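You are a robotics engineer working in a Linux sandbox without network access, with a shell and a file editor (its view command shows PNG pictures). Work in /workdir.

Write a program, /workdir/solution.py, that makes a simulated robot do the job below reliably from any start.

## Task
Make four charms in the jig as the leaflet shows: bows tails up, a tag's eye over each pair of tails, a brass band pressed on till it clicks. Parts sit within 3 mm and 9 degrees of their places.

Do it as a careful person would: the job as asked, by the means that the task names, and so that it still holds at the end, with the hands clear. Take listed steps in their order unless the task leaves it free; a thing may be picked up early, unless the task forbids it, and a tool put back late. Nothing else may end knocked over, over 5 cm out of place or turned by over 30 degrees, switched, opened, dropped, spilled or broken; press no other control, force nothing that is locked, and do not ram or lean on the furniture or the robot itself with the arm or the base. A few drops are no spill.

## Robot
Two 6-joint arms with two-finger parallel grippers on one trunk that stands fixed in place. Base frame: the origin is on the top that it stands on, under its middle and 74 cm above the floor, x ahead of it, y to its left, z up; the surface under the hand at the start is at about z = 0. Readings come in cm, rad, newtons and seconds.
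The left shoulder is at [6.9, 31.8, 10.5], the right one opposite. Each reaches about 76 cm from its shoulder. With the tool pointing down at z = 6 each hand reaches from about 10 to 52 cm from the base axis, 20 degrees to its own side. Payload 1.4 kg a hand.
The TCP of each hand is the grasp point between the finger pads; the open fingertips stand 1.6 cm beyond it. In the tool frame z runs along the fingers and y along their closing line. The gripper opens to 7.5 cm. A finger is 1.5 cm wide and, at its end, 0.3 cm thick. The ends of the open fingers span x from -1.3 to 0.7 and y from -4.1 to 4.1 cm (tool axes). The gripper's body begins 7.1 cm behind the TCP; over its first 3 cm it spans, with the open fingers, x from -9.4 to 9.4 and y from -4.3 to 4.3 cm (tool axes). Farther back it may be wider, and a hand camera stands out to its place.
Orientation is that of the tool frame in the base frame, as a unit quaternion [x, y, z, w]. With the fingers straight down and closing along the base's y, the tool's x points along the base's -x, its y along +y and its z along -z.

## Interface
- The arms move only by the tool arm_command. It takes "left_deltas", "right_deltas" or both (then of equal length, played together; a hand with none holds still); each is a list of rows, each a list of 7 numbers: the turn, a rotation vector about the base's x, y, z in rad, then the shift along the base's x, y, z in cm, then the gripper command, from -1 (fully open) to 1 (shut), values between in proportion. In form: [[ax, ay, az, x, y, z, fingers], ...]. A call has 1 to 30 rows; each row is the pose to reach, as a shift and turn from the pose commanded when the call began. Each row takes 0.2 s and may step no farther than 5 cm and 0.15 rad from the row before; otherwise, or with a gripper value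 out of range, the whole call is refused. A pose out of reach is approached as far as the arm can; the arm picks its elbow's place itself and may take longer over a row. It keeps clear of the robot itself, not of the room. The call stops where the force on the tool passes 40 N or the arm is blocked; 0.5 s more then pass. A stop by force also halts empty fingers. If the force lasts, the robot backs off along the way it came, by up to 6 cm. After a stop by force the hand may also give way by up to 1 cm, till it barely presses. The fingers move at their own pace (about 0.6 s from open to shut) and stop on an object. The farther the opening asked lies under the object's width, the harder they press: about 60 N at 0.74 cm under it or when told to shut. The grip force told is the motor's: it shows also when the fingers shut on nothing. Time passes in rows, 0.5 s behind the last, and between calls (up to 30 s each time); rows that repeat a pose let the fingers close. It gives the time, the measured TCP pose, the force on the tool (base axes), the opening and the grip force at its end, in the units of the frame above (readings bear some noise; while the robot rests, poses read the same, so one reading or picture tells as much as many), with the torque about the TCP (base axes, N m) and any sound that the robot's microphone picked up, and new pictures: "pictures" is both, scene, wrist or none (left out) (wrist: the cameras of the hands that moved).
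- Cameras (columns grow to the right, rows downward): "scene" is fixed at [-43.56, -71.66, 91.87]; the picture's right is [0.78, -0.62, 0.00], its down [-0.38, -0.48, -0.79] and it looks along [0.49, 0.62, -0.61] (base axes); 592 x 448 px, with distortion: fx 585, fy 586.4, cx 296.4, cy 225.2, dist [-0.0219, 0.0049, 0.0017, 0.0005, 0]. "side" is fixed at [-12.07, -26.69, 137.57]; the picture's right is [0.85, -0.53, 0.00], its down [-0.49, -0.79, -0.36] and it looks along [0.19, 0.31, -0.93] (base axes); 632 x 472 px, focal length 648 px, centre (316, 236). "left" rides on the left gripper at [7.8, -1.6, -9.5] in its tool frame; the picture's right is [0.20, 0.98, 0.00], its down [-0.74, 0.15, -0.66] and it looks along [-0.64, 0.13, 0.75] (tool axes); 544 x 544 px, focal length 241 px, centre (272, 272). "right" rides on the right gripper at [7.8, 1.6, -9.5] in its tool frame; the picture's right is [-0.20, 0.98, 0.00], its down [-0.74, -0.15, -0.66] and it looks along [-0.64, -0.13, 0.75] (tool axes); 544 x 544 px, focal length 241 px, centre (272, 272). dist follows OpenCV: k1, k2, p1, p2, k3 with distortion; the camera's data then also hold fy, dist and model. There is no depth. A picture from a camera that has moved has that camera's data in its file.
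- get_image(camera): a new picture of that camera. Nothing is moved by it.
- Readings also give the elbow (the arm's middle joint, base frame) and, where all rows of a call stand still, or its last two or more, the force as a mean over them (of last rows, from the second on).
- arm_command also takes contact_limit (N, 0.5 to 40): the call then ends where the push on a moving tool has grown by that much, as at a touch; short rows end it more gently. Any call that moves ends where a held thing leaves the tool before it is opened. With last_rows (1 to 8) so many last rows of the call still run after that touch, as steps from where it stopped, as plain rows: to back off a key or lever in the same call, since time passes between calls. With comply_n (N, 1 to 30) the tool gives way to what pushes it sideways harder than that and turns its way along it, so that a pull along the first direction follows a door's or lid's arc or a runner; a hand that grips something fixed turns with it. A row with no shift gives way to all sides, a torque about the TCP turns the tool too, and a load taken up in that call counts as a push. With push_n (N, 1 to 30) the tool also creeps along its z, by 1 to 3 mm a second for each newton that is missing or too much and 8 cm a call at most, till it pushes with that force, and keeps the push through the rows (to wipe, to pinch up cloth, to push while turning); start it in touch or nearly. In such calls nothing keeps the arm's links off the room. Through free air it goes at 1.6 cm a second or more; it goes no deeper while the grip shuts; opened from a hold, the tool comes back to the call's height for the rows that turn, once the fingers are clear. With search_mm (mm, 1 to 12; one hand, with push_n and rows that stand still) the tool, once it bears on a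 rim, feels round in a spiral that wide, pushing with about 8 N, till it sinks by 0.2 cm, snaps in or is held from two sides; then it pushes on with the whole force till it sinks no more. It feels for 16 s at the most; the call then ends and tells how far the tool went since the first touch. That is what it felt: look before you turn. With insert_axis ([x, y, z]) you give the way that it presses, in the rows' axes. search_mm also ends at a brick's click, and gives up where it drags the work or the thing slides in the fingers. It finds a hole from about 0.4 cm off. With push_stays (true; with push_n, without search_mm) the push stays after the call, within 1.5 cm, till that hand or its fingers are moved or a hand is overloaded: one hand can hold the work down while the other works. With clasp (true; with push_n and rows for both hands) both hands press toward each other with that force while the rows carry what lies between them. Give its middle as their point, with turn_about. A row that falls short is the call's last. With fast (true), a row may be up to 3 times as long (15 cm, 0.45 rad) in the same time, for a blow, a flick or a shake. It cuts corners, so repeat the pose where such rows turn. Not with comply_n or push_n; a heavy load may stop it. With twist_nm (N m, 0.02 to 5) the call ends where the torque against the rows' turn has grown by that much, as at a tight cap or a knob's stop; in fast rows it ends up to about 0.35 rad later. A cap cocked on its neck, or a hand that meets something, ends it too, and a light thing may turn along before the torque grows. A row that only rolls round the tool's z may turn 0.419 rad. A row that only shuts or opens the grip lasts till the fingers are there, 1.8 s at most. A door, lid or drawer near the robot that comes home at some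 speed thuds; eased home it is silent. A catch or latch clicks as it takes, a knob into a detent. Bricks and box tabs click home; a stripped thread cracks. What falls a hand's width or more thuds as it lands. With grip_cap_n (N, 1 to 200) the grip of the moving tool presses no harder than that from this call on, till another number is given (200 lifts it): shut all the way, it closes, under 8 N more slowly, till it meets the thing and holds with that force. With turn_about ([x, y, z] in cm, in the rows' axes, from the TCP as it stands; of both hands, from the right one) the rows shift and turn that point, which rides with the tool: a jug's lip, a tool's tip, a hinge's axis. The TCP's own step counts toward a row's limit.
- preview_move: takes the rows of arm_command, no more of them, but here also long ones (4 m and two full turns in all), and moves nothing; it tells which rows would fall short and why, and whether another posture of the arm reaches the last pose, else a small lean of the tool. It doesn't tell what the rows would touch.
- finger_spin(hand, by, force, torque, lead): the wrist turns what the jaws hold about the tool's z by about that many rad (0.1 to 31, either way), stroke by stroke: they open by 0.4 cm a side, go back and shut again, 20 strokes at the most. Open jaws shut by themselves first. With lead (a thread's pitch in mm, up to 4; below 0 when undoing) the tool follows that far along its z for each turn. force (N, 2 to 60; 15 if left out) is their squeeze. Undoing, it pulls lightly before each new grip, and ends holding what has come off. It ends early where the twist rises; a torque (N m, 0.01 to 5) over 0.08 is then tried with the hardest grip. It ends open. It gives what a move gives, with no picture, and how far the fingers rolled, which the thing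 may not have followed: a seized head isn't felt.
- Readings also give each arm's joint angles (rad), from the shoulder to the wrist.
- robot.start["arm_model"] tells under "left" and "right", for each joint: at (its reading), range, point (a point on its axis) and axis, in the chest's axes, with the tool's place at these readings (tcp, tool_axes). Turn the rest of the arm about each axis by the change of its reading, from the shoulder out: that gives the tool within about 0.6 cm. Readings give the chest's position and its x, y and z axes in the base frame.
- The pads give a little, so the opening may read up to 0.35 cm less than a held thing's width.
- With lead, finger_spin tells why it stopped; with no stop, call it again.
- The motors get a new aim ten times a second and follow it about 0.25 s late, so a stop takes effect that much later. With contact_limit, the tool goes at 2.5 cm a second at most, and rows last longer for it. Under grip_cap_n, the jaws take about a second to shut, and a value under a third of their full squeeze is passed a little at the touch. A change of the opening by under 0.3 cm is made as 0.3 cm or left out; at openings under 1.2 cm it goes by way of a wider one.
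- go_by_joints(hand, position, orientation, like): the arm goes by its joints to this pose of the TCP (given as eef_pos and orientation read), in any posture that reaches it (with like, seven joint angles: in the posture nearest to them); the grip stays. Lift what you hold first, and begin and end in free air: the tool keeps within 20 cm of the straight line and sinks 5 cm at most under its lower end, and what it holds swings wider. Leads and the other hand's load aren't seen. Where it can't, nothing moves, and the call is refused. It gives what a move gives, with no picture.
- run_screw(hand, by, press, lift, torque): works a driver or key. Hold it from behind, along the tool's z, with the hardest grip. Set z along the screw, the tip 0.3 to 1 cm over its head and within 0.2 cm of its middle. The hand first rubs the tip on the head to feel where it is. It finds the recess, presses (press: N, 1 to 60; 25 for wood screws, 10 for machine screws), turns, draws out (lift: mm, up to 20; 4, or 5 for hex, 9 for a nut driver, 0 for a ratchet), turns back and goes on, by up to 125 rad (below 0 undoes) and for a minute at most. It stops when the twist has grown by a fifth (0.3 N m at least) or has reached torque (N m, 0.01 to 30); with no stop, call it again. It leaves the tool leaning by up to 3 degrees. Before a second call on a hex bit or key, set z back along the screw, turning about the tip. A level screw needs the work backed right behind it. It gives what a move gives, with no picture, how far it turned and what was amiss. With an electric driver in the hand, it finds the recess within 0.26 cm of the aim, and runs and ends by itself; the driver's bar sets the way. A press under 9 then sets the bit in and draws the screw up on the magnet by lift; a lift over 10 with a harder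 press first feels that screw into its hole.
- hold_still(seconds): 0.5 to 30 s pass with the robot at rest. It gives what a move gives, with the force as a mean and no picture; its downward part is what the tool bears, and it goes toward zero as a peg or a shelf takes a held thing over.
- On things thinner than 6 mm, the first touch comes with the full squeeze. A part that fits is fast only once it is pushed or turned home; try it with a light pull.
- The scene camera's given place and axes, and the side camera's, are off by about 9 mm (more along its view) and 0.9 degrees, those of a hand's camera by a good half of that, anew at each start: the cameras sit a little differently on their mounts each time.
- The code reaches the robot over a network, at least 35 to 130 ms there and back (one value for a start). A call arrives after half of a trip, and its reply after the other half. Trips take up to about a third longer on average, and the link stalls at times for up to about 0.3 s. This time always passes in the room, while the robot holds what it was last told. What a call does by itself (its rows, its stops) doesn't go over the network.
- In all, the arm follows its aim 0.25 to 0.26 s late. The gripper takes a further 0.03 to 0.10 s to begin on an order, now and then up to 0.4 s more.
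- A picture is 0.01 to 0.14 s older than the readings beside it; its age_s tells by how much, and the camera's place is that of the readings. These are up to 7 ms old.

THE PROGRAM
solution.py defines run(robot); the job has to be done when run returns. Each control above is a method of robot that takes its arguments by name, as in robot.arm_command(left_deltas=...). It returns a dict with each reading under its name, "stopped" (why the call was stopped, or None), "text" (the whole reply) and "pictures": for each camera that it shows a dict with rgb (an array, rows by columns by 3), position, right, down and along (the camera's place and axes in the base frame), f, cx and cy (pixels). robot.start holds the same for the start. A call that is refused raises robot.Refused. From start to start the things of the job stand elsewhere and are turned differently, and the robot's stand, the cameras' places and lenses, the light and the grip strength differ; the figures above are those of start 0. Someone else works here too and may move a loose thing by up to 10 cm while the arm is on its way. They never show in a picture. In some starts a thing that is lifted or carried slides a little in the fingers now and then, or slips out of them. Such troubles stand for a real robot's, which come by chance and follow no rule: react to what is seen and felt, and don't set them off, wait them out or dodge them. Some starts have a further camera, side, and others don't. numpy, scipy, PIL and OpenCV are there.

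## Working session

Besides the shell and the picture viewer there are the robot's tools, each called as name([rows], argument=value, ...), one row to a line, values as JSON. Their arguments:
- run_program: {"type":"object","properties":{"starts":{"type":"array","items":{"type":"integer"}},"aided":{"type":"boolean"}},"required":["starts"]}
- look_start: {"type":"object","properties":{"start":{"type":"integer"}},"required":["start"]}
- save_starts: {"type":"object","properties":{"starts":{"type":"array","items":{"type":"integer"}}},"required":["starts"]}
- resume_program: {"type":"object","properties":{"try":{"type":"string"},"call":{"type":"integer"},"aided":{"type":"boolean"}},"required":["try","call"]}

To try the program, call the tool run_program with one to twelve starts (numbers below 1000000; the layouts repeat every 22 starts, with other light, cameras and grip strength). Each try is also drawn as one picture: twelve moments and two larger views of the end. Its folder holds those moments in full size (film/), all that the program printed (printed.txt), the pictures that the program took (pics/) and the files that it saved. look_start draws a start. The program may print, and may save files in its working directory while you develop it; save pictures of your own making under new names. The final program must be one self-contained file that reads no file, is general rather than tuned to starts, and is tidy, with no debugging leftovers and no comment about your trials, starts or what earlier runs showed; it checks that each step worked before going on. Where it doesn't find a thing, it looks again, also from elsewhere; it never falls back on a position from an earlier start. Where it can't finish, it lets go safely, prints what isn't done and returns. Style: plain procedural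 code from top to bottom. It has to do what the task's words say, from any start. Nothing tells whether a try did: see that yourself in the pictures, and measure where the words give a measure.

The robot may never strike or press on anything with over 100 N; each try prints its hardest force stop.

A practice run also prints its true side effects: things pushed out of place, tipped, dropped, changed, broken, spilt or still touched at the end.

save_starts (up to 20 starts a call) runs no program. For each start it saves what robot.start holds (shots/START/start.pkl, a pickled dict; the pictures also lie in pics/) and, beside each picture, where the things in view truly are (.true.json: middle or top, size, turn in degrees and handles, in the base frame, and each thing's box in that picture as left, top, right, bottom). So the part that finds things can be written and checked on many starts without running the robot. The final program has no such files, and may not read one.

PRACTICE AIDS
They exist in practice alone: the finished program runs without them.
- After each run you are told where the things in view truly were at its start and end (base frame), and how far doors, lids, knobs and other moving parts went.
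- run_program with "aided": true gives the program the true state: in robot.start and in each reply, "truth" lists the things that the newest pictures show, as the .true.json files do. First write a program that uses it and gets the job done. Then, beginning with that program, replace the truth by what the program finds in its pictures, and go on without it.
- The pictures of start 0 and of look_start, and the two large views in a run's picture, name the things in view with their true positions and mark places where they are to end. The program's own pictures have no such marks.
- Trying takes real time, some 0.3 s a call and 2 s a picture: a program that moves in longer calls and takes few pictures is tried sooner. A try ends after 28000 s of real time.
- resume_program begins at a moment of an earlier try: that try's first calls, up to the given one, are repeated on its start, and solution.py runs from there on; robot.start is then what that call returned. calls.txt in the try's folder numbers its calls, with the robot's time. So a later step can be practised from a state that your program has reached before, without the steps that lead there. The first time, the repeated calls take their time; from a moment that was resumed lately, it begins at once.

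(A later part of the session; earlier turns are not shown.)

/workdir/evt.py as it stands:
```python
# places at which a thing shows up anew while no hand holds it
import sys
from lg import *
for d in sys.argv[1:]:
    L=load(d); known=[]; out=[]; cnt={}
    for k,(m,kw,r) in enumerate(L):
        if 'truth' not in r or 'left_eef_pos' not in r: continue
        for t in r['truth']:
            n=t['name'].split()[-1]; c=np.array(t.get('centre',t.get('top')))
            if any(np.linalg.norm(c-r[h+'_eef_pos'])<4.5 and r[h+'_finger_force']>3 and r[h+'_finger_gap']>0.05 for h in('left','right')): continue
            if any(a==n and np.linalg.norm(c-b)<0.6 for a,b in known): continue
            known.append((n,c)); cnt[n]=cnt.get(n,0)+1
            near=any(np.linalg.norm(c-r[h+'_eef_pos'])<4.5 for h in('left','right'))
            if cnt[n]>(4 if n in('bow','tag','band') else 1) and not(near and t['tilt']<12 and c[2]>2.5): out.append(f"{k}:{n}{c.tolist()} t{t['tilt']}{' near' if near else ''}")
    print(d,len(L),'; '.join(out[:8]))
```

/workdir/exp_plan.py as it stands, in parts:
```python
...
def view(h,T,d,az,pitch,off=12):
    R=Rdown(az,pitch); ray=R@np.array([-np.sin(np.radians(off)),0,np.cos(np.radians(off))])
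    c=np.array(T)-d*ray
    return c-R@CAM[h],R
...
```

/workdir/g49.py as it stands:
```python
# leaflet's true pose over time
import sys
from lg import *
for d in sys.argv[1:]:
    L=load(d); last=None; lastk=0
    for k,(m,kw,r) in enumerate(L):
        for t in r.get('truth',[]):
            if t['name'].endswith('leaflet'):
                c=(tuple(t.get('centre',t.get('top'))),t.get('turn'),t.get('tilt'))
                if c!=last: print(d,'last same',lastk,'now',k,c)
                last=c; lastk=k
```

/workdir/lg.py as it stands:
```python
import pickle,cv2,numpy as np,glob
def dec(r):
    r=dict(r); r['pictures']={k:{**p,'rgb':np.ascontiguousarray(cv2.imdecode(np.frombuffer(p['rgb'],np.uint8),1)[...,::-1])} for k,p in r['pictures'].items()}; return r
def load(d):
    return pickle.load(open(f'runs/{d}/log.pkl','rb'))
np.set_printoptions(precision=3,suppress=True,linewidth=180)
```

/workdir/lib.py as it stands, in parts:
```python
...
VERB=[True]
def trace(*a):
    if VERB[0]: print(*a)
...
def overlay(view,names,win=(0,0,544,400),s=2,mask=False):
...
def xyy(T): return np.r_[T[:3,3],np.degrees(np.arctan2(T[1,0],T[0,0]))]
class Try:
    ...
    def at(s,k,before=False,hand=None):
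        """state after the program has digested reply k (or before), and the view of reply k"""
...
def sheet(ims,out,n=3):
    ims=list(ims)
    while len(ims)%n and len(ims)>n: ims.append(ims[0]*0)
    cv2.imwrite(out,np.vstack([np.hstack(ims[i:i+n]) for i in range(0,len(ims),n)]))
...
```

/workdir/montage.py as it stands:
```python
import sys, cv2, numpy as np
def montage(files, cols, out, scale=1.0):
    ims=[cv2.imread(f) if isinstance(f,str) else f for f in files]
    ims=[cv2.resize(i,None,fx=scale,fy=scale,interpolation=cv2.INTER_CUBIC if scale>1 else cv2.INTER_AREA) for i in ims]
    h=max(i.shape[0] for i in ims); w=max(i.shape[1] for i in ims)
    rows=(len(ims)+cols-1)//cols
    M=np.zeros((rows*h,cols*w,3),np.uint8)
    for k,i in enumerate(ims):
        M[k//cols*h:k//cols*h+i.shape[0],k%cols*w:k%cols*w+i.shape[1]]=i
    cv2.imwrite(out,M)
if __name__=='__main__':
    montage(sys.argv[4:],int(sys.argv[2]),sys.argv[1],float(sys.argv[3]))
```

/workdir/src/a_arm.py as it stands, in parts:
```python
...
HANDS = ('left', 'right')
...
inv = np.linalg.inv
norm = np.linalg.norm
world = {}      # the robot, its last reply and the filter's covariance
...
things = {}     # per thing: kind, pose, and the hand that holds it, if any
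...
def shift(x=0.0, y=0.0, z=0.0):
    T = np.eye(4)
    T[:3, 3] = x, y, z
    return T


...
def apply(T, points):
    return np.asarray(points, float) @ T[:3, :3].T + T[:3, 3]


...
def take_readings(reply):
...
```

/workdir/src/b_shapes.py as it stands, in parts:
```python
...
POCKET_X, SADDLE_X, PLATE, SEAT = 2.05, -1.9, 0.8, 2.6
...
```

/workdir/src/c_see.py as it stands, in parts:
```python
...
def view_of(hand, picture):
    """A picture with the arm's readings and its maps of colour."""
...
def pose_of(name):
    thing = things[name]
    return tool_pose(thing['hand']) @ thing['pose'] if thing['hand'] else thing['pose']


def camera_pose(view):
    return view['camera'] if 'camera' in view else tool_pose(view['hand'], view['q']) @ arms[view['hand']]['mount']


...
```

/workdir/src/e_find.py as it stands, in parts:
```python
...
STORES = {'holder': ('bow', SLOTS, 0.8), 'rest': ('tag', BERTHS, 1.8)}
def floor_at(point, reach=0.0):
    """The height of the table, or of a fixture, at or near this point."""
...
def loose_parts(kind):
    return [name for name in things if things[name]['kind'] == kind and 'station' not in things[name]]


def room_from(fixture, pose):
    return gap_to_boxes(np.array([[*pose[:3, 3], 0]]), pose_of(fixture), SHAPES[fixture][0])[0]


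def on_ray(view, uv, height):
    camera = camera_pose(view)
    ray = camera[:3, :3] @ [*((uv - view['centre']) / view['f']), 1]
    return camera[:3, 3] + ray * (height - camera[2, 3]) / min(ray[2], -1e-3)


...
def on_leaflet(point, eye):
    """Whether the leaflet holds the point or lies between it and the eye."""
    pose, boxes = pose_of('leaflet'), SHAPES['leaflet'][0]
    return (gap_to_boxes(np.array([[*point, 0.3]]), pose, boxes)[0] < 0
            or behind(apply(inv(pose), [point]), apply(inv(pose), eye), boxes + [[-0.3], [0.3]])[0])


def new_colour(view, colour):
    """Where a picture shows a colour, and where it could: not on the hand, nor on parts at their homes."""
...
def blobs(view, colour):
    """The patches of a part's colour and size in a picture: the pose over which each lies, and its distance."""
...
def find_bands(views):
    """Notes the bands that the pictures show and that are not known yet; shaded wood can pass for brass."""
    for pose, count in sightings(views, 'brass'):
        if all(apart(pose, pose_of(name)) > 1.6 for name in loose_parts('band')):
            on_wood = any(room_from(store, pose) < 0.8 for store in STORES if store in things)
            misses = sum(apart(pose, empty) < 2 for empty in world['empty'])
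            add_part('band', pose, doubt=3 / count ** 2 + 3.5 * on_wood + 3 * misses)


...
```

```bash
cd /workdir && python3 g49.py 036_start163 036_start141 036_start119 | cut -c1-200; python3 evt.py 036_start119 | cut -c1-400; awk '$1>=236 && $1<=296' runs/036_start119/trace.txt | grep -v "align \(jig\|holder\|rest\|leaflet\)" | grep -v "travel" | cut -c1-200 | head -70
```

```text
036_start163 last same 0 now 0 ((44.1, 2.7, 13.3), None, 0)
036_start141 last same 0 now 0 ((44.1, 2.7, 13.3), None, 0)
036_start119 last same 0 now 0 ((44.1, 2.7, 13.3), None, 0)
036_start119 310 283:band[3.6, 11.1, 0.5] t0
236 align band 18 32 0.47 0.7 [-0.    -0.001 -0.    -0.027  0.042 -0.004] [0.004 0.004 0.012 0.018 0.014 0.021]
238 align band 18 32 0.41 1.1 [-0.    -0.001  0.    -0.023  0.015 -0.004] [0.004 0.004 0.012 0.015 0.012 0.022]
238 result band 18 True True [ 0.    -0.001 -0.    -0.026  0.038 -0.001]
238 colour band 24 0.93619794
238 plan band 19 3 left 0.29789433003982024 [-0. -0. -1.] [21.71   4.819  2.889]
240 align band 19 42 0.1 0.4 [-0.     0.     0.     0.179 -0.094 -0.   ] [0.004 0.004 0.06  0.02  0.024 0.036]
240 TROUBLE band 3 the band is not where it was
258 parts brass [(array([11.7, 15.9,  0. ]), 3), (array([11.5, -5.9,  0.8]), 2), (array([17.4, -5.6,  0.8]), 1)]
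258 parts red [(array([55. , 59.3,  0. ]), 2)]
262 plan band 20 3 right 0.30533596503791527 [ 0.  0. -1.] [21.703  4.822  2.887]
264 align band 20 42 0.0 0.0 [0. 0. 0. 0. 0. 0.] [0.004 0.004 0.06  0.302 0.301 0.032]
264 TROUBLE band 3 the band is not where it was
280 parts brass [(array([11.7, 16. ,  0. ]), 1), (array([18.9, -5.2,  0.8]), 2), (array([14.9, -5.1,  0.8]), 1), (array([12.4, -5.2,  0.8]), 1)]
280 parts red []
280 plan band 15 3 left 0.4037476902724008 [ 0. -0. -1.] [21.7   4.82  2.89]
281 align band 15 42 0.83 0.0 [-0.    -0.001  0.     0.04  -0.033 -0.001] [0.004 0.004 0.06  0.018 0.011 0.031]
282 align band 15 42 0.86 0.4 [-0.    -0.001  0.    -0.    -0.022  0.005] [0.004 0.004 0.06  0.018 0.01  0.027]
282 miss [-0.027  0.104 -0.142] [0.2 0.1 1. ] ['jig', 'band 15']
282 bore band 15 0.33313993
283 align band 15 42 0.1 3.4 [-0.    -0.001 -0.001 -0.013  0.046 -0.016] [0.004 0.004 0.06  0.021 0.012 0.026]
283 miss [-0.054  0.098 -0.096] [-0.8 -0.4  0.6] ['jig']
283 align band 15 42 0.1 0.0 [ 0.     0.     0.    -0.048  0.039 -0.   ] [0.004 0.004 0.06  0.026 0.015 0.027]
283 GONE band 15
284 align band 15 42 0.05 2.3 [-0.    -0.    -0.    -0.456 -0.063  0.   ] [0.004 0.004 0.06  0.026 0.057 0.031]
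284 align band 15 41 0.73 0.2 [-0.001  0.     0.    -0.018 -0.053  0.012] [0.004 0.004 0.06  0.009 0.017 0.04 ]
284 REPLAN band 15
284 plan band 15 3 left 1.0317530704034004 [ 0.15  -0.087 -0.985] [21.702  4.819  2.888]
284 NOWAY band 15
284 REPLAN band 15
284 plan band 15 3 left 1.0360365057892713 [-0.168 -0.045 -0.985] [21.702  4.819  2.888]
285 align band 15 41 0.85 0.1 [ 0.001 -0.     0.     0.068 -0.019  0.002] [0.004 0.004 0.06  0.017 0.014 0.059]
286 align band 15 41 0.73 1.4 [-0.002  0.001 -0.001 -0.066 -0.063 -0.028] [0.005 0.005 0.06  0.032 0.022 0.087]
286 miss [-0.02  -0.2    0.017] [0.4 0.9 0.6] ['band 15']
286 bore band 15 0.49155802
287 align band 15 41 0.61 2.1 [-0.004  0.    -0.002 -0.04  -0.146  0.048] [0.005 0.005 0.06  0.033 0.023 0.079]
287 miss [-0.105  0.141 -0.155] [0.6 0.4 1.8] ['band 15']
288 align band 15 41 0.85 1.2 [-0.001 -0.    -0.002 -0.054 -0.041  0.047] [0.005 0.005 0.06  0.033 0.023 0.07 ]
288 miss [-0.053  0.041 -0.161] [ 0.2 -1.2  3.3] ['band 15']
289 closed band 15 1.14 [-0.001 -0.001  0.001 -0.022  0.017 -0.174]
293 miss [0.059 0.117 0.087] [ 1.5 -0.3  1.8] ['jig']
294 miss [-0.154  0.066 -0.117] [ 0.7 -0.8  0.4] ['jig']
295 miss [-0.103  0.013 -0.118] [-3.2  3.  -1. ] ['jig']
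296 miss [-0.026 -0.045  0.042] [-0.9  1.2  0.1] ['jig']
```

```bash
cd /workdir && grep -n "parts brass" runs/036_start119/trace.txt | cut -c1-420; cat > g52.py <<'EOF'
from lib import *
VERB[0]=False
T=Try('036_start119')
for k in (30,238,262,280):
    T.at(k); print(k,[(n,pose_of(n)[:3,3].round(1).tolist(),round(things[n]['doubt'],2),round(room_from('rest',pose_of(n)),2)) for n in loose_parts('band')])
print(xyy(pose_of('rest')).round(1))
v=T.at(240); a=overlay(v,['rest'],(0,0,544,544),1)
v=T.at(264); b=overlay(v,['rest'],(0,0,544,544),1)
ims=[a,b]
for k in range(241,259):
    v=T.at(k)
    if v is None: continue
    bl=blobs(v,'brass')
    if any(abs(p[1,3]+5.6)<1 for p,_ in bl):
        im=overlay(v,['rest'],(0,0,544,544),1); m=new_colour(v,'brass')[0]>0; im[m]=(255,0,0); ims.append(im); print(k,[(p[:3,3].round(1),round(d)) for p,d in bl])
sheet(ims[:6],'v/a.png',3)
EOF
python3 g52.py | cut -c1-420
```

```text
34:6 parts brass [(array([11.7, 16.2,  0. ]), 1), (array([  4.3, -14.2,   0. ]), 2), (array([29.1, 16.4,  0. ]), 6), (array([ 35.5, -23.5,   0. ]), 4), (array([16.8, -5.6,  0. ]), 1), (array([12.3, -5.7,  0. ]), 1)]
77:12 parts brass [(array([11.7, 16.1,  0. ]), 1), (array([  4.3, -14.2,   0. ]), 2), (array([29.3, 16.4,  0. ]), 6), (array([ 35.6, -23.4,   0. ]), 4), (array([16.8, -5.1,  0.8]), 1), (array([12.5, -5.2,  0.8]), 1)]
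809:258 parts brass [(array([11.7, 15.9,  0. ]), 3), (array([11.5, -5.9,  0.8]), 2), (array([17.4, -5.6,  0.8]), 1)]
887:280 parts brass [(array([11.7, 16. ,  0. ]), 1), (array([18.9, -5.2,  0.8]), 2), (array([14.9, -5.1,  0.8]), 1), (array([12.4, -5.2,  0.8]), 1)]
30 [('band 15', [11.7, 16.1, 0.0], 3.0, np.float64(22.51)), ('band 16', [4.3, -14.2, 0.0], 0.75, np.float64(4.35)), ('band 17', [29.3, 16.4, 0.0], 0.08, np.float64(23.75)), ('band 18', [35.6, -23.4, 0.0], 0.19, np.float64(13.38)), ('band 19', [16.8, -5.1, 0.8], 3.0, np.float64(1.23)), ('band 20', [12.5, -5.2, 0.8], 3.0, np.float64(1.2))]
238 [('band 15', [11.7, 16.1, 0.0], 3.0, np.float64(22.54)), ('band 19', [16.8, -5.1, 0.8], 3.0, np.float64(1.26)), ('band 20', [12.5, -5.2, 0.8], 3.0, np.float64(1.23))]
262 [('band 15', [11.7, 16.1, 0.0], 3.0, np.float64(22.54)), ('band 20', [12.5, -5.2, 0.8], 3.0, np.float64(1.23)), ('band 21', [17.4, -5.6, 0.8], np.float64(9.5), np.float64(0.69))]
280 [('band 15', [11.7, 16.1, 0.0], 3.0, np.float64(22.56)), ('band 21', [17.4, -5.6, 0.8], np.float64(9.5), np.float64(0.71)), ('band 22', [14.9, -5.1, 0.8], np.float64(6.0), np.float64(1.28)), ('band 23', [12.4, -5.2, 0.8], np.float64(6.0), np.float64(1.24))]
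[ 15.4 -15.2   0.1   1.8]
251 [(array([11.7, 16.1,  0. ]), 25), (array([12. , -5.8,  0. ]), 35)]
252 [(array([11.5, -6.1,  0. ]), 34), (array([17.5, -5.7,  0. ]), 35)]
```

View /workdir/v/a.png

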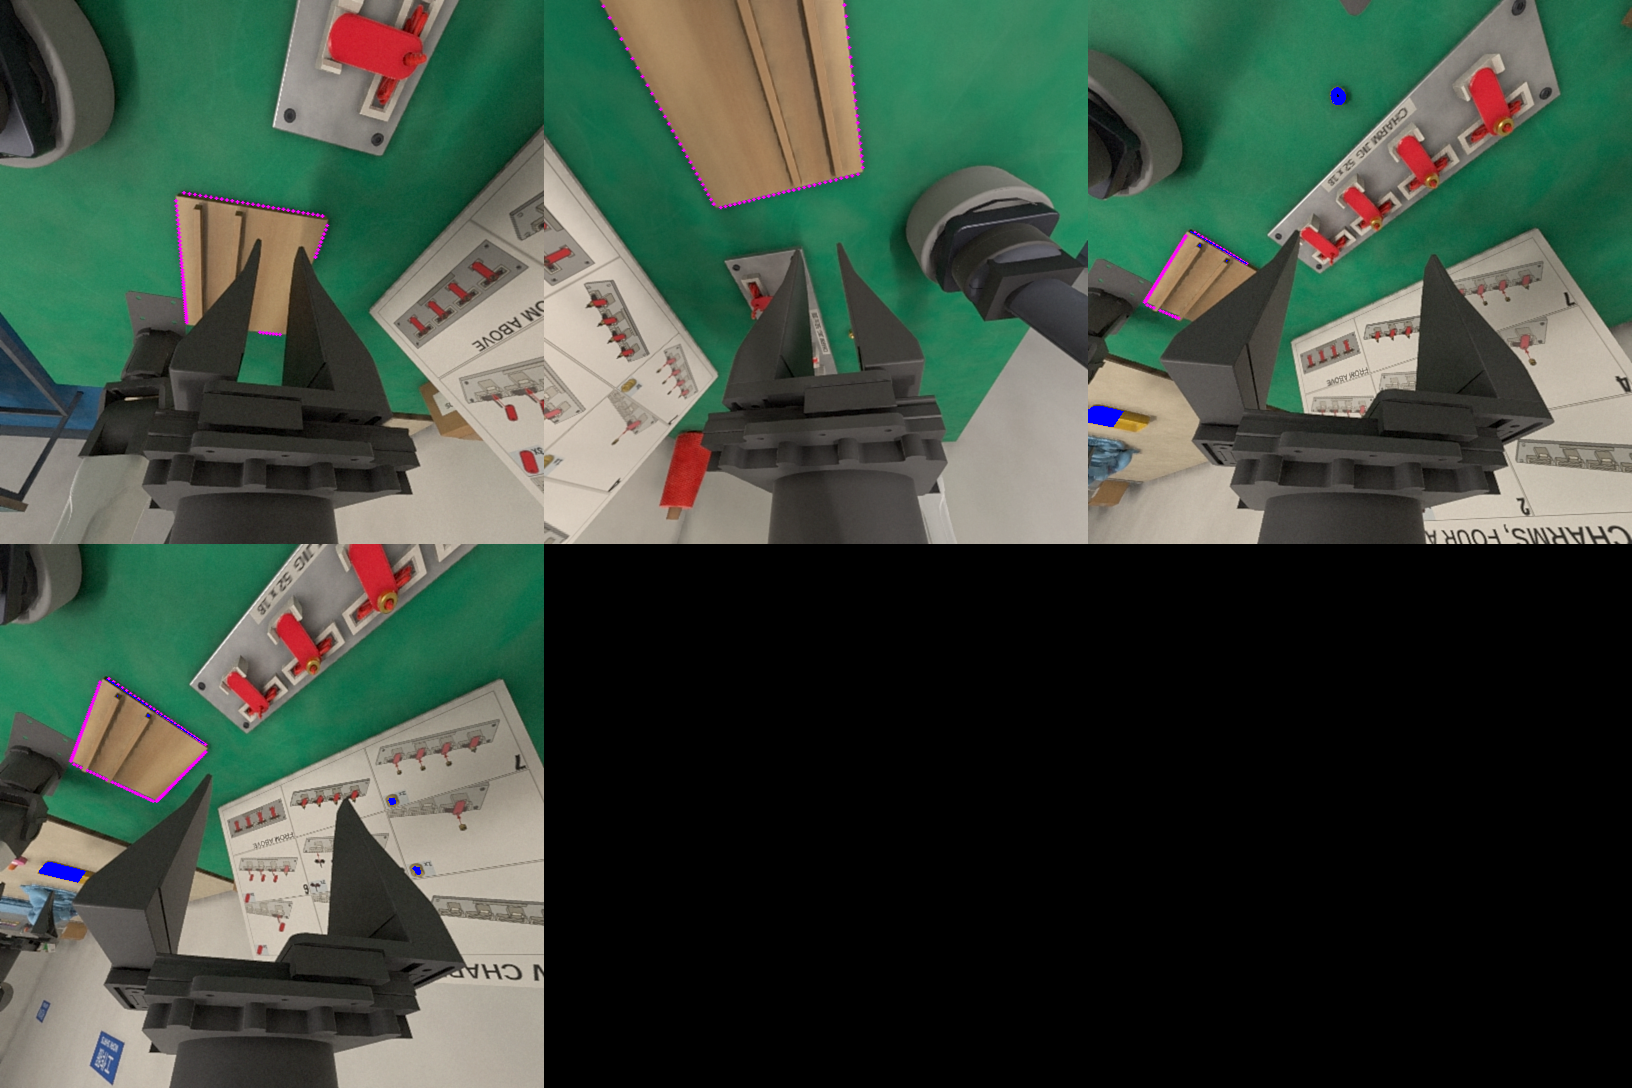

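```bash
cd /workdir && ls runs | cut -d_ -f1 | uniq -c | tail -22 | tr '\n' ' '; cat > g53.py <<'EOF'
# features of brass blobs, true or false
from lib import *
import glob,sys,os
VERB[0]=False
def feats(view):
    camera = camera_pose(view)
    mask = cv2.morphologyEx(new_colour(view, 'brass')[0], cv2.MORPH_CLOSE, np.ones((5, 5)))
    n,lab,st,_=cv2.connectedComponentsWithStats(mask); out=[]
    for i,(left, top, columns, rows, area) in enumerate(st):
        if not i: continue
        for level in (0, PLATE, 1.6):
            point = on_ray(view, np.array([left + (columns - 1) / 2, top + (rows - 1) / 2]), level + 0.85)
            if floor_at(point, 0.4) < level + 0.15: break
        sc=apply(inv(camera), point)[2] / view['f']; size = np.sqrt(area) * sc; distance = norm(point - camera[:3, 3])
        if (.5 < size < 1.7 and distance < 60 and -8 < point[0] < 62 and world['right edge'] < point[1] < world['left edge'] and not on_leaflet(point, camera[:3, 3])):
            at=np.argwhere(lab==i); e=np.sqrt(np.linalg.eigvalsh(np.cov(at.T)+np.eye(2)/12)) if len(at)>2 else np.ones(2)
            out.append(dict(p=point,size=size,dist=distance,area=area,long=4*e[1]*sc,short=4*e[0]*sc,ext=max(columns,rows)*sc,light=view['light'][lab==i].mean(),red=view['rgb'][...,0][lab==i].mean(),med=np.median(view['light']),uv=(left+columns/2,top+rows/2)))
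    return out
def one(d):
    T=Try(d); rows=[]
    tr=[l.split() for l in open(f'runs/{d}/trace.txt')]
    k0=max(int(w[0]) for w in tr[:400] if w[1]=='parts' and int(w[0])<45)
    bands=[np.array(t['centre']) for k in range(k0+1) for t in T.L[k][2].get('truth',[]) if 'crimp band' in t['name'] and 'box' not in t['name']]
    if not bands: return []
    for k in range(1,k0+1):
        for h in HANDS:
            if h not in (T.L[k][2].get('pictures') or {}): continue
            T.at(k0); r=dec(T.L[k][2]); take_readings(r); v=view_of(h,r['pictures'][h])
            for f in feats(v):
                f.update(d=d,k=k,h=h,err=min(norm((f['p']-b)[:2]) for b in bands),wood=min(room_from(s,shift(*f['p'][:2],0.4)) for s in STORES)); rows.append(f)
    return rows
if __name__=='__main__':
    from multiprocessing import Pool
    ds=[d[5:] for r in sys.argv[1:] for d in sorted(glob.glob(f'runs/{r}_*')) if os.path.exists(d+'/states.pkl')]
    with Pool(4) as p: rows=sum(p.map(one,ds),[])
    pickle.dump(rows,open('v/blobs.pkl','wb')); print(len(ds),len(rows))
EOF
timeout 560 python3 g53.py 024 025 026 027 028 029 030 035 036 2>&1 | tail -5
```

```text
      4 015      12 016       1 017      12 018      12 019       8 020       8 021       8 022       6 023      12 024       6 025      12 026       6 027       1 028       1 029      12 030       1 031      12 032       1 033      12 034       2 035       3 036     return self._map_async(func, iterable, mapstar, chunksize).get()
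           ~~~~~~~~~~~~~~~~~~~~~~~~~~~~~~~~~~~~~~~~~~~~~~~~~~~~~~~^^
    raise self._value
ValueError: max() iterable argument is empty
```

```bash
cd /workdir && python3 - <<'EOF'
s=open('g53.py').read()
s=s.replace("k0=max(int(w[0]) for w in tr[:400] if w[1]=='parts' and int(w[0])<45)","k0=max([int(w[0]) for w in tr[:400] if len(w)>1 and w[1]=='parts' and w[0].isdigit() and int(w[0])<45],default=0)\n    if not k0: return []")
open('g53.py','w').write(s)
EOF
timeout 570 python3 g53.py 018 019 024 026 030 035 036 2>&1 | tail -5
cat > g54.py <<'EOF'
import pickle,numpy as np
R=pickle.load(open('v/blobs.pkl','rb'))
t=[r for r in R if r['err']<2.0]; f=[r for r in R if r['err']>=2.0]
print(len(t),len(f))
for name,fn in (('long',lambda r:r['long']),('short',lambda r:r['short']),('ratio',lambda r:r['long']/r['short']),('ext',lambda r:r['ext']),('size',lambda r:r['size']),('red/med',lambda r:r['red']/r['med']),('red',lambda r:r['red']),('dist',lambda r:r['dist']),('wood',lambda r:r['wood'])):
    print(name,'true',np.percentile([fn(r) for r in t],[0,1,5,50,95,99,100]).round(2),'false',np.percentile([fn(r) for r in f],[0,5,25,50,75,95,100]).round(2))
EOF
python3 g54.py
```

```text
65 1174
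1131 43
long true [0.66 0.83 0.94 1.22 1.72 1.89 3.83] false [0.9  0.92 1.03 1.22 1.66 3.61 7.84]
short true [0.38 0.45 0.61 0.94 1.21 1.28 1.63] false [0.24 0.27 0.62 0.84 0.93 1.28 1.39]
ratio true [1.   1.03 1.07 1.3  1.93 2.42 3.67] false [ 1.01  1.06  1.21  1.53  2.06 13.22 32.66]
ext true [0.55 0.72 0.84 1.18 1.6  1.73 3.59] false [0.8  0.85 0.98 1.14 1.39 2.48 4.96]
size true [0.5  0.52 0.6  0.91 1.22 1.3  1.46] false [0.5  0.53 0.74 0.82 0.96 1.59 1.64]
red/med true [0.64 0.85 1.03 1.4  1.7  1.83 2.2 ] false [0.32 0.4  0.96 1.25 1.39 1.78 1.97]
red true [ 33.56  54.22  65.33  94.35 118.34 132.31 150.72] false [ 24.44  28.54  66.9   87.53  97.82 130.85 144.33]
dist true [12.95 14.51 24.92 33.07 51.29 55.2  59.88] false [23.36 24.02 33.06 35.77 40.6  47.6  58.16]
wood true [-0.4  -0.39  3.4  13.02 23.61 24.84 25.19] false [ 0.46  1.07 10.99 12.25 18.47 25.56 32.18]
```

```bash
cd /workdir && python3 - <<'EOF'
import pickle,numpy as np
R=pickle.load(open('v/blobs.pkl','rb'))
for r in sorted([r for r in R if r['err']>=2.0],key=lambda r:r['wood']):
    print(r['d'],r['k'],r['h'][0],r['p'].round(1),'err %.1f wood %.1f size %.2f long %.1f short %.2f red %.0f rel %.2f dist %.0f'%(r['err'],r['wood'],r['size'],r['long'],r['short'],r['red'],r['red']/r['med'],r['dist']))
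print()
for r in sorted([r for r in R if r['err']<2.0],key=lambda r:-r['long']/r['short'])[:8]:
    print(r['d'],r['k'],r['h'][0],r['p'].round(1),'err %.1f wood %.1f size %.2f long %.1f short %.2f red %.0f rel %.2f dist %.0f'%(r['err'],r['wood'],r['size'],r['long'],r['short'],r['red'],r['red']/r['med'],r['dist']))
EOF
```

```text
019_start97 5 l [18.4 -5.7  0.9] err 15.8 wood 0.5 size 0.60 long 2.0 short 0.29 red 34 rel 0.47 dist 37
026_start126 11 r [ 25.3 -37.3   0.9] err 10.2 wood 0.5 size 0.74 long 2.5 short 0.40 red 32 rel 0.52 dist 29
024_start119 5 l [13.4 -5.2  1.6] err 12.3 wood 1.1 size 1.02 long 6.6 short 0.28 red 31 rel 0.42 dist 36
024_start119 5 l [18.2 -5.   1.6] err 16.0 wood 1.1 size 0.80 long 3.6 short 0.27 red 31 rel 0.42 dist 35
036_start119 5 l [12.5 -5.2  1.6] err 11.6 wood 1.1 size 0.79 long 3.4 short 0.27 red 28 rel 0.38 dist 36
036_start119 5 l [16.8 -5.1  1.6] err 14.9 wood 1.1 size 1.08 long 7.8 short 0.24 red 30 rel 0.40 dist 36
024_start119 5 l [16.7 -5.   1.6] err 14.8 wood 1.1 size 0.50 long 1.4 short 0.25 red 31 rel 0.42 dist 35
024_start117 4 r [ 25.2 -23.7   0.9] err 2.1 wood 4.1 size 1.03 long 1.3 short 1.08 red 88 rel 1.39 dist 30
026_start122 32 r [ 18.7 -62.7   0.9] err 2.5 wood 10.9 size 0.89 long 1.4 short 0.81 red 90 rel 1.24 dist 37
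026_start122 31 r [ 18.5 -62.7   0.9] err 2.7 wood 10.9 size 0.86 long 1.1 short 0.93 red 83 rel 1.18 dist 37
026_start122 9 r [ 18.9 -62.8   0.9] err 2.3 wood 10.9 size 0.88 long 1.1 short 0.96 red 87 rel 1.20 dist 35
026_start122 33 r [ 18.7 -62.9   0.9] err 2.5 wood 11.1 size 0.80 long 1.0 short 0.89 red 94 rel 1.31 dist 34
030_start144 9 r [ 18.9 -62.9   0.9] err 2.3 wood 11.1 size 0.89 long 1.3 short 0.83 red 99 rel 1.28 dist 34
019_start78 9 r [ 18.4 -63.3   0.9] err 2.9 wood 11.2 size 0.60 long 1.1 short 0.70 red 70 rel 0.98 dist 35
026_start122 34 r [ 18.8 -63.1   0.9] err 2.4 wood 11.2 size 0.84 long 1.1 short 0.99 red 98 rel 1.27 dist 33
024_start117 2 r [ 39.  -49.5   0.9] err 2.4 wood 11.5 size 0.76 long 1.0 short 0.93 red 100 rel 1.40 dist 39
024_start117 4 r [ 30.7 -18.1   0.9] err 2.2 wood 11.6 size 0.85 long 1.0 short 0.95 red 88 rel 1.38 dist 33
030_start139 2 r [ 39.  -49.7   0.9] err 2.4 wood 11.6 size 0.76 long 1.0 short 0.81 red 93 rel 1.38 dist 38
030_start139 4 r [ 30.9 -18.1   0.9] err 2.1 wood 11.6 size 0.82 long 1.1 short 0.86 red 98 rel 1.44 dist 32
019_start95 4 r [ 30.9 -18.4   0.9] err 2.2 wood 11.8 size 0.85 long 1.1 short 0.91 red 82 rel 1.30 dist 34
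019_start95 2 r [ 39.  -50.1   0.9] err 2.5 wood 11.8 size 0.77 long 1.0 short 0.83 red 92 rel 1.25 dist 40
024_start117 9 r [ 39.5 -50.1   0.8] err 2.0 wood 12.3 size 0.76 long 1.0 short 0.89 red 105 rel 1.28 dist 36
019_start95 9 r [ 39.4 -50.4   0.9] err 2.2 wood 12.3 size 1.01 long 1.3 short 1.09 red 92 rel 1.25 dist 37
018_start81 6 l [ 30.8 -12.9   0.9] err 2.3 wood 12.5 size 0.56 long 1.0 short 0.51 red 96 rel 1.32 dist 45
026_start122 19 r [ 29.3 -20.8   0.9] err 4.7 wood 14.7 size 1.60 long 2.5 short 1.39 red 65 rel 0.94 dist 23
024_start115 3 r [ 49.3 -24.4   0.9] err 2.2 wood 18.3 size 0.52 long 0.9 short 0.55 red 69 rel 1.08 dist 43
019_start93 4 r [ 49.2 -24.6   0.8] err 2.4 wood 18.3 size 0.95 long 1.2 short 0.99 red 113 rel 1.58 dist 47
019_start93 5 r [ 49.2 -24.7   0.9] err 2.4 wood 18.3 size 0.70 long 1.0 short 0.77 red 76 rel 1.05 dist 41
030_start137 3 r [ 49.4 -24.3   0.9] err 2.2 wood 18.4 size 0.72 long 0.9 short 0.86 red 132 rel 1.74 dist 42
019_start93 3 r [ 49.4 -24.3   0.9] err 2.2 wood 18.4 size 0.77 long 0.9 short 0.90 red 115 rel 1.79 dist 42
030_start137 4 r [ 49.3 -24.6   0.9] err 2.3 wood 18.4 size 0.87 long 1.3 short 0.91 red 104 rel 1.58 dist 48
024_start115 5 r [ 49.4 -24.9   0.8] err 2.3 wood 18.5 size 0.74 long 1.0 short 0.81 red 91 rel 1.20 dist 42
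030_start137 5 r [ 49.3 -25.1   0.9] err 2.5 wood 18.5 size 0.84 long 1.1 short 0.89 red 91 rel 1.30 dist 41
024_start115 2 r [ 49.6 -24.6   0.9] err 2.0 wood 18.5 size 0.58 long 1.2 short 0.70 red 51 rel 0.74 dist 40
026_start126 18 r [ 34.3 -19.4   0.9] err 3.7 wood 19.3 size 1.59 long 2.7 short 1.29 red 75 rel 1.21 dist 24
026_start126 6 l [ 27.6 -16.4   2.4] err 2.6 wood 21.5 size 0.54 long 1.2 short 0.43 red 84 rel 1.43 dist 45
026_start122 8 r [ -0.2 -52.4   0.9] err 2.3 wood 21.8 size 1.04 long 1.6 short 0.90 red 144 rel 1.94 dist 33
030_start144 8 r [ -0.2 -52.4   0.9] err 2.3 wood 22.0 size 1.05 long 1.7 short 0.84 red 133 rel 1.97 dist 32
019_start78 8 r [ -0.6 -52.5   0.9] err 2.7 wood 22.1 size 0.97 long 1.6 short 0.80 red 118 rel 1.60 dist 33
026_start122 20 r [ 38.  -15.4   0.9] err 4.8 wood 22.2 size 1.64 long 2.6 short 1.37 red 75 rel 1.08 dist 23
026_start126 19 r [ 40.8 -14.7   0.9] err 6.0 wood 25.9 size 1.59 long 2.7 short 1.24 red 73 rel 1.14 dist 24
018_start58 5 l [ 55.  -15.    0.9] err 36.9 wood 31.6 size 0.73 long 1.0 short 0.80 red 28 rel 0.44 dist 58
026_start126 9 r [ 61.1 -49.5   0.9] err 26.5 wood 32.2 size 0.53 long 1.4 short 0.38 red 24 rel 0.32 dist 52

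030_start143 8 r [ 28.5 -25.7   1.7] err 1.1 wood 10.6 size 0.68 long 1.5 short 0.42 red 87 rel 1.29 dist 29
018_start81 8 r [ 37.  -26.3   0.9] err 1.5 wood 5.6 size 0.55 long 1.2 short 0.38 red 82 rel 0.90 dist 35
024_start114 8 r [ 30.8 -25.3   0.9] err 1.0 wood 14.3 size 0.60 long 1.2 short 0.40 red 130 rel 1.61 dist 32
019_start64 5 l [ 29.4 -32.3   0.9] err 1.4 wood 10.7 size 0.60 long 1.3 short 0.45 red 78 rel 1.14 dist 60
026_start132 3 r [38.5 13.5  0.9] err 1.1 wood 24.7 size 0.57 long 1.3 short 0.46 red 94 rel 1.45 dist 48
024_start112 3 r [30.  24.   0.9] err 0.7 wood 12.0 size 0.58 long 1.4 short 0.50 red 50 rel 0.86 dist 53
026_start129 6 l [  7.3 -11.1   0.9] err 1.3 wood 16.8 size 0.50 long 1.0 short 0.40 red 86 rel 1.45 dist 39
019_start99 9 r [ 36.  -32.3   0.9] err 1.0 wood 3.9 size 0.54 long 1.0 short 0.40 red 95 rel 1.33 dist 32
```

```bash
cd /workdir && sed -i 's/on_wood = any(room_from(store, pose) < 0.8 /on_wood = any(room_from(store, pose) < 1.6 /' src/e_find.py && grep -n "on_wood = " src/e_find.py && python3 final.py && cp solution.py old/solution_037_final.py && cp -r src old/src_037 && diff old/solution_034_final.py solution.py
```

```text
247:            on_wood = any(room_from(store, pose) < 1.6 for store in STORES if store in things)
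unused top: ['run']
unused in calibrate_mount {'X'}
1851 lines; longest 120
123a124,127
> def gap_for(grip):
>     return (1 - grip) * 3.76
> 
> 
761c765
<     gap = max(min(arm['gap'], 2.0), (1 - arm['grip']) * 3.76)
---
>     gap = max(min(arm['gap'], 2.0), gap_for(arm['grip']))
791c795,798
<     """Takes the tool through free air to a pose; False if there is no way."""
---
>     """Takes the tool through free air to a pose, or gives False; fingers with no room to open wait till later."""
>     arm, grip = arms[hand], arms[hand]['grip']
>     if grip < grip_for(arm['gap'] + 0.5) and clearance(hand, posture(hand), gap_for(grip)) < 0.3:
>         arm['grip'] = grip_for(arm['gap'])
794c801
<         if arms[hand]['stopped']:
---
>         if arm['stopped']:
796a804
>     arm['grip'] = grip
1243c1251
<             on_wood = any(room_from(store, pose) < 0.8 for store in STORES if store in things)
---
>             on_wood = any(room_from(store, pose) < 1.6 for store in STORES if store in things)
1526a1535,1548
> def reach_deeper(plan):
>     """Grasps again at a band that the fingers have missed: a picture tells its direction better than its distance."""
>     name, hand = plan['name'], plan['hand']
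>     set_fingers(hand, things[name]['width'] + 1.0)
>     require(still_there(hand, name), 'the fingers missed the band')
>     ray = (pose_of(name) - camera_pose(newest_view(hand)))[:3, 3]
>     deeper = shift(*ray * 0.8 / norm(ray)) @ pose_of(name)
>     for _ in range(2):
>         move(hand, deeper @ plan['take'])
>     set_fingers(hand, 0)
>     if holding(hand, name):
>         things[name]['pose'] = deeper
> 
> 
1534a1557,1558
>     if kind == 'band' and not holding(hand, name):
>         reach_deeper(plan)
```

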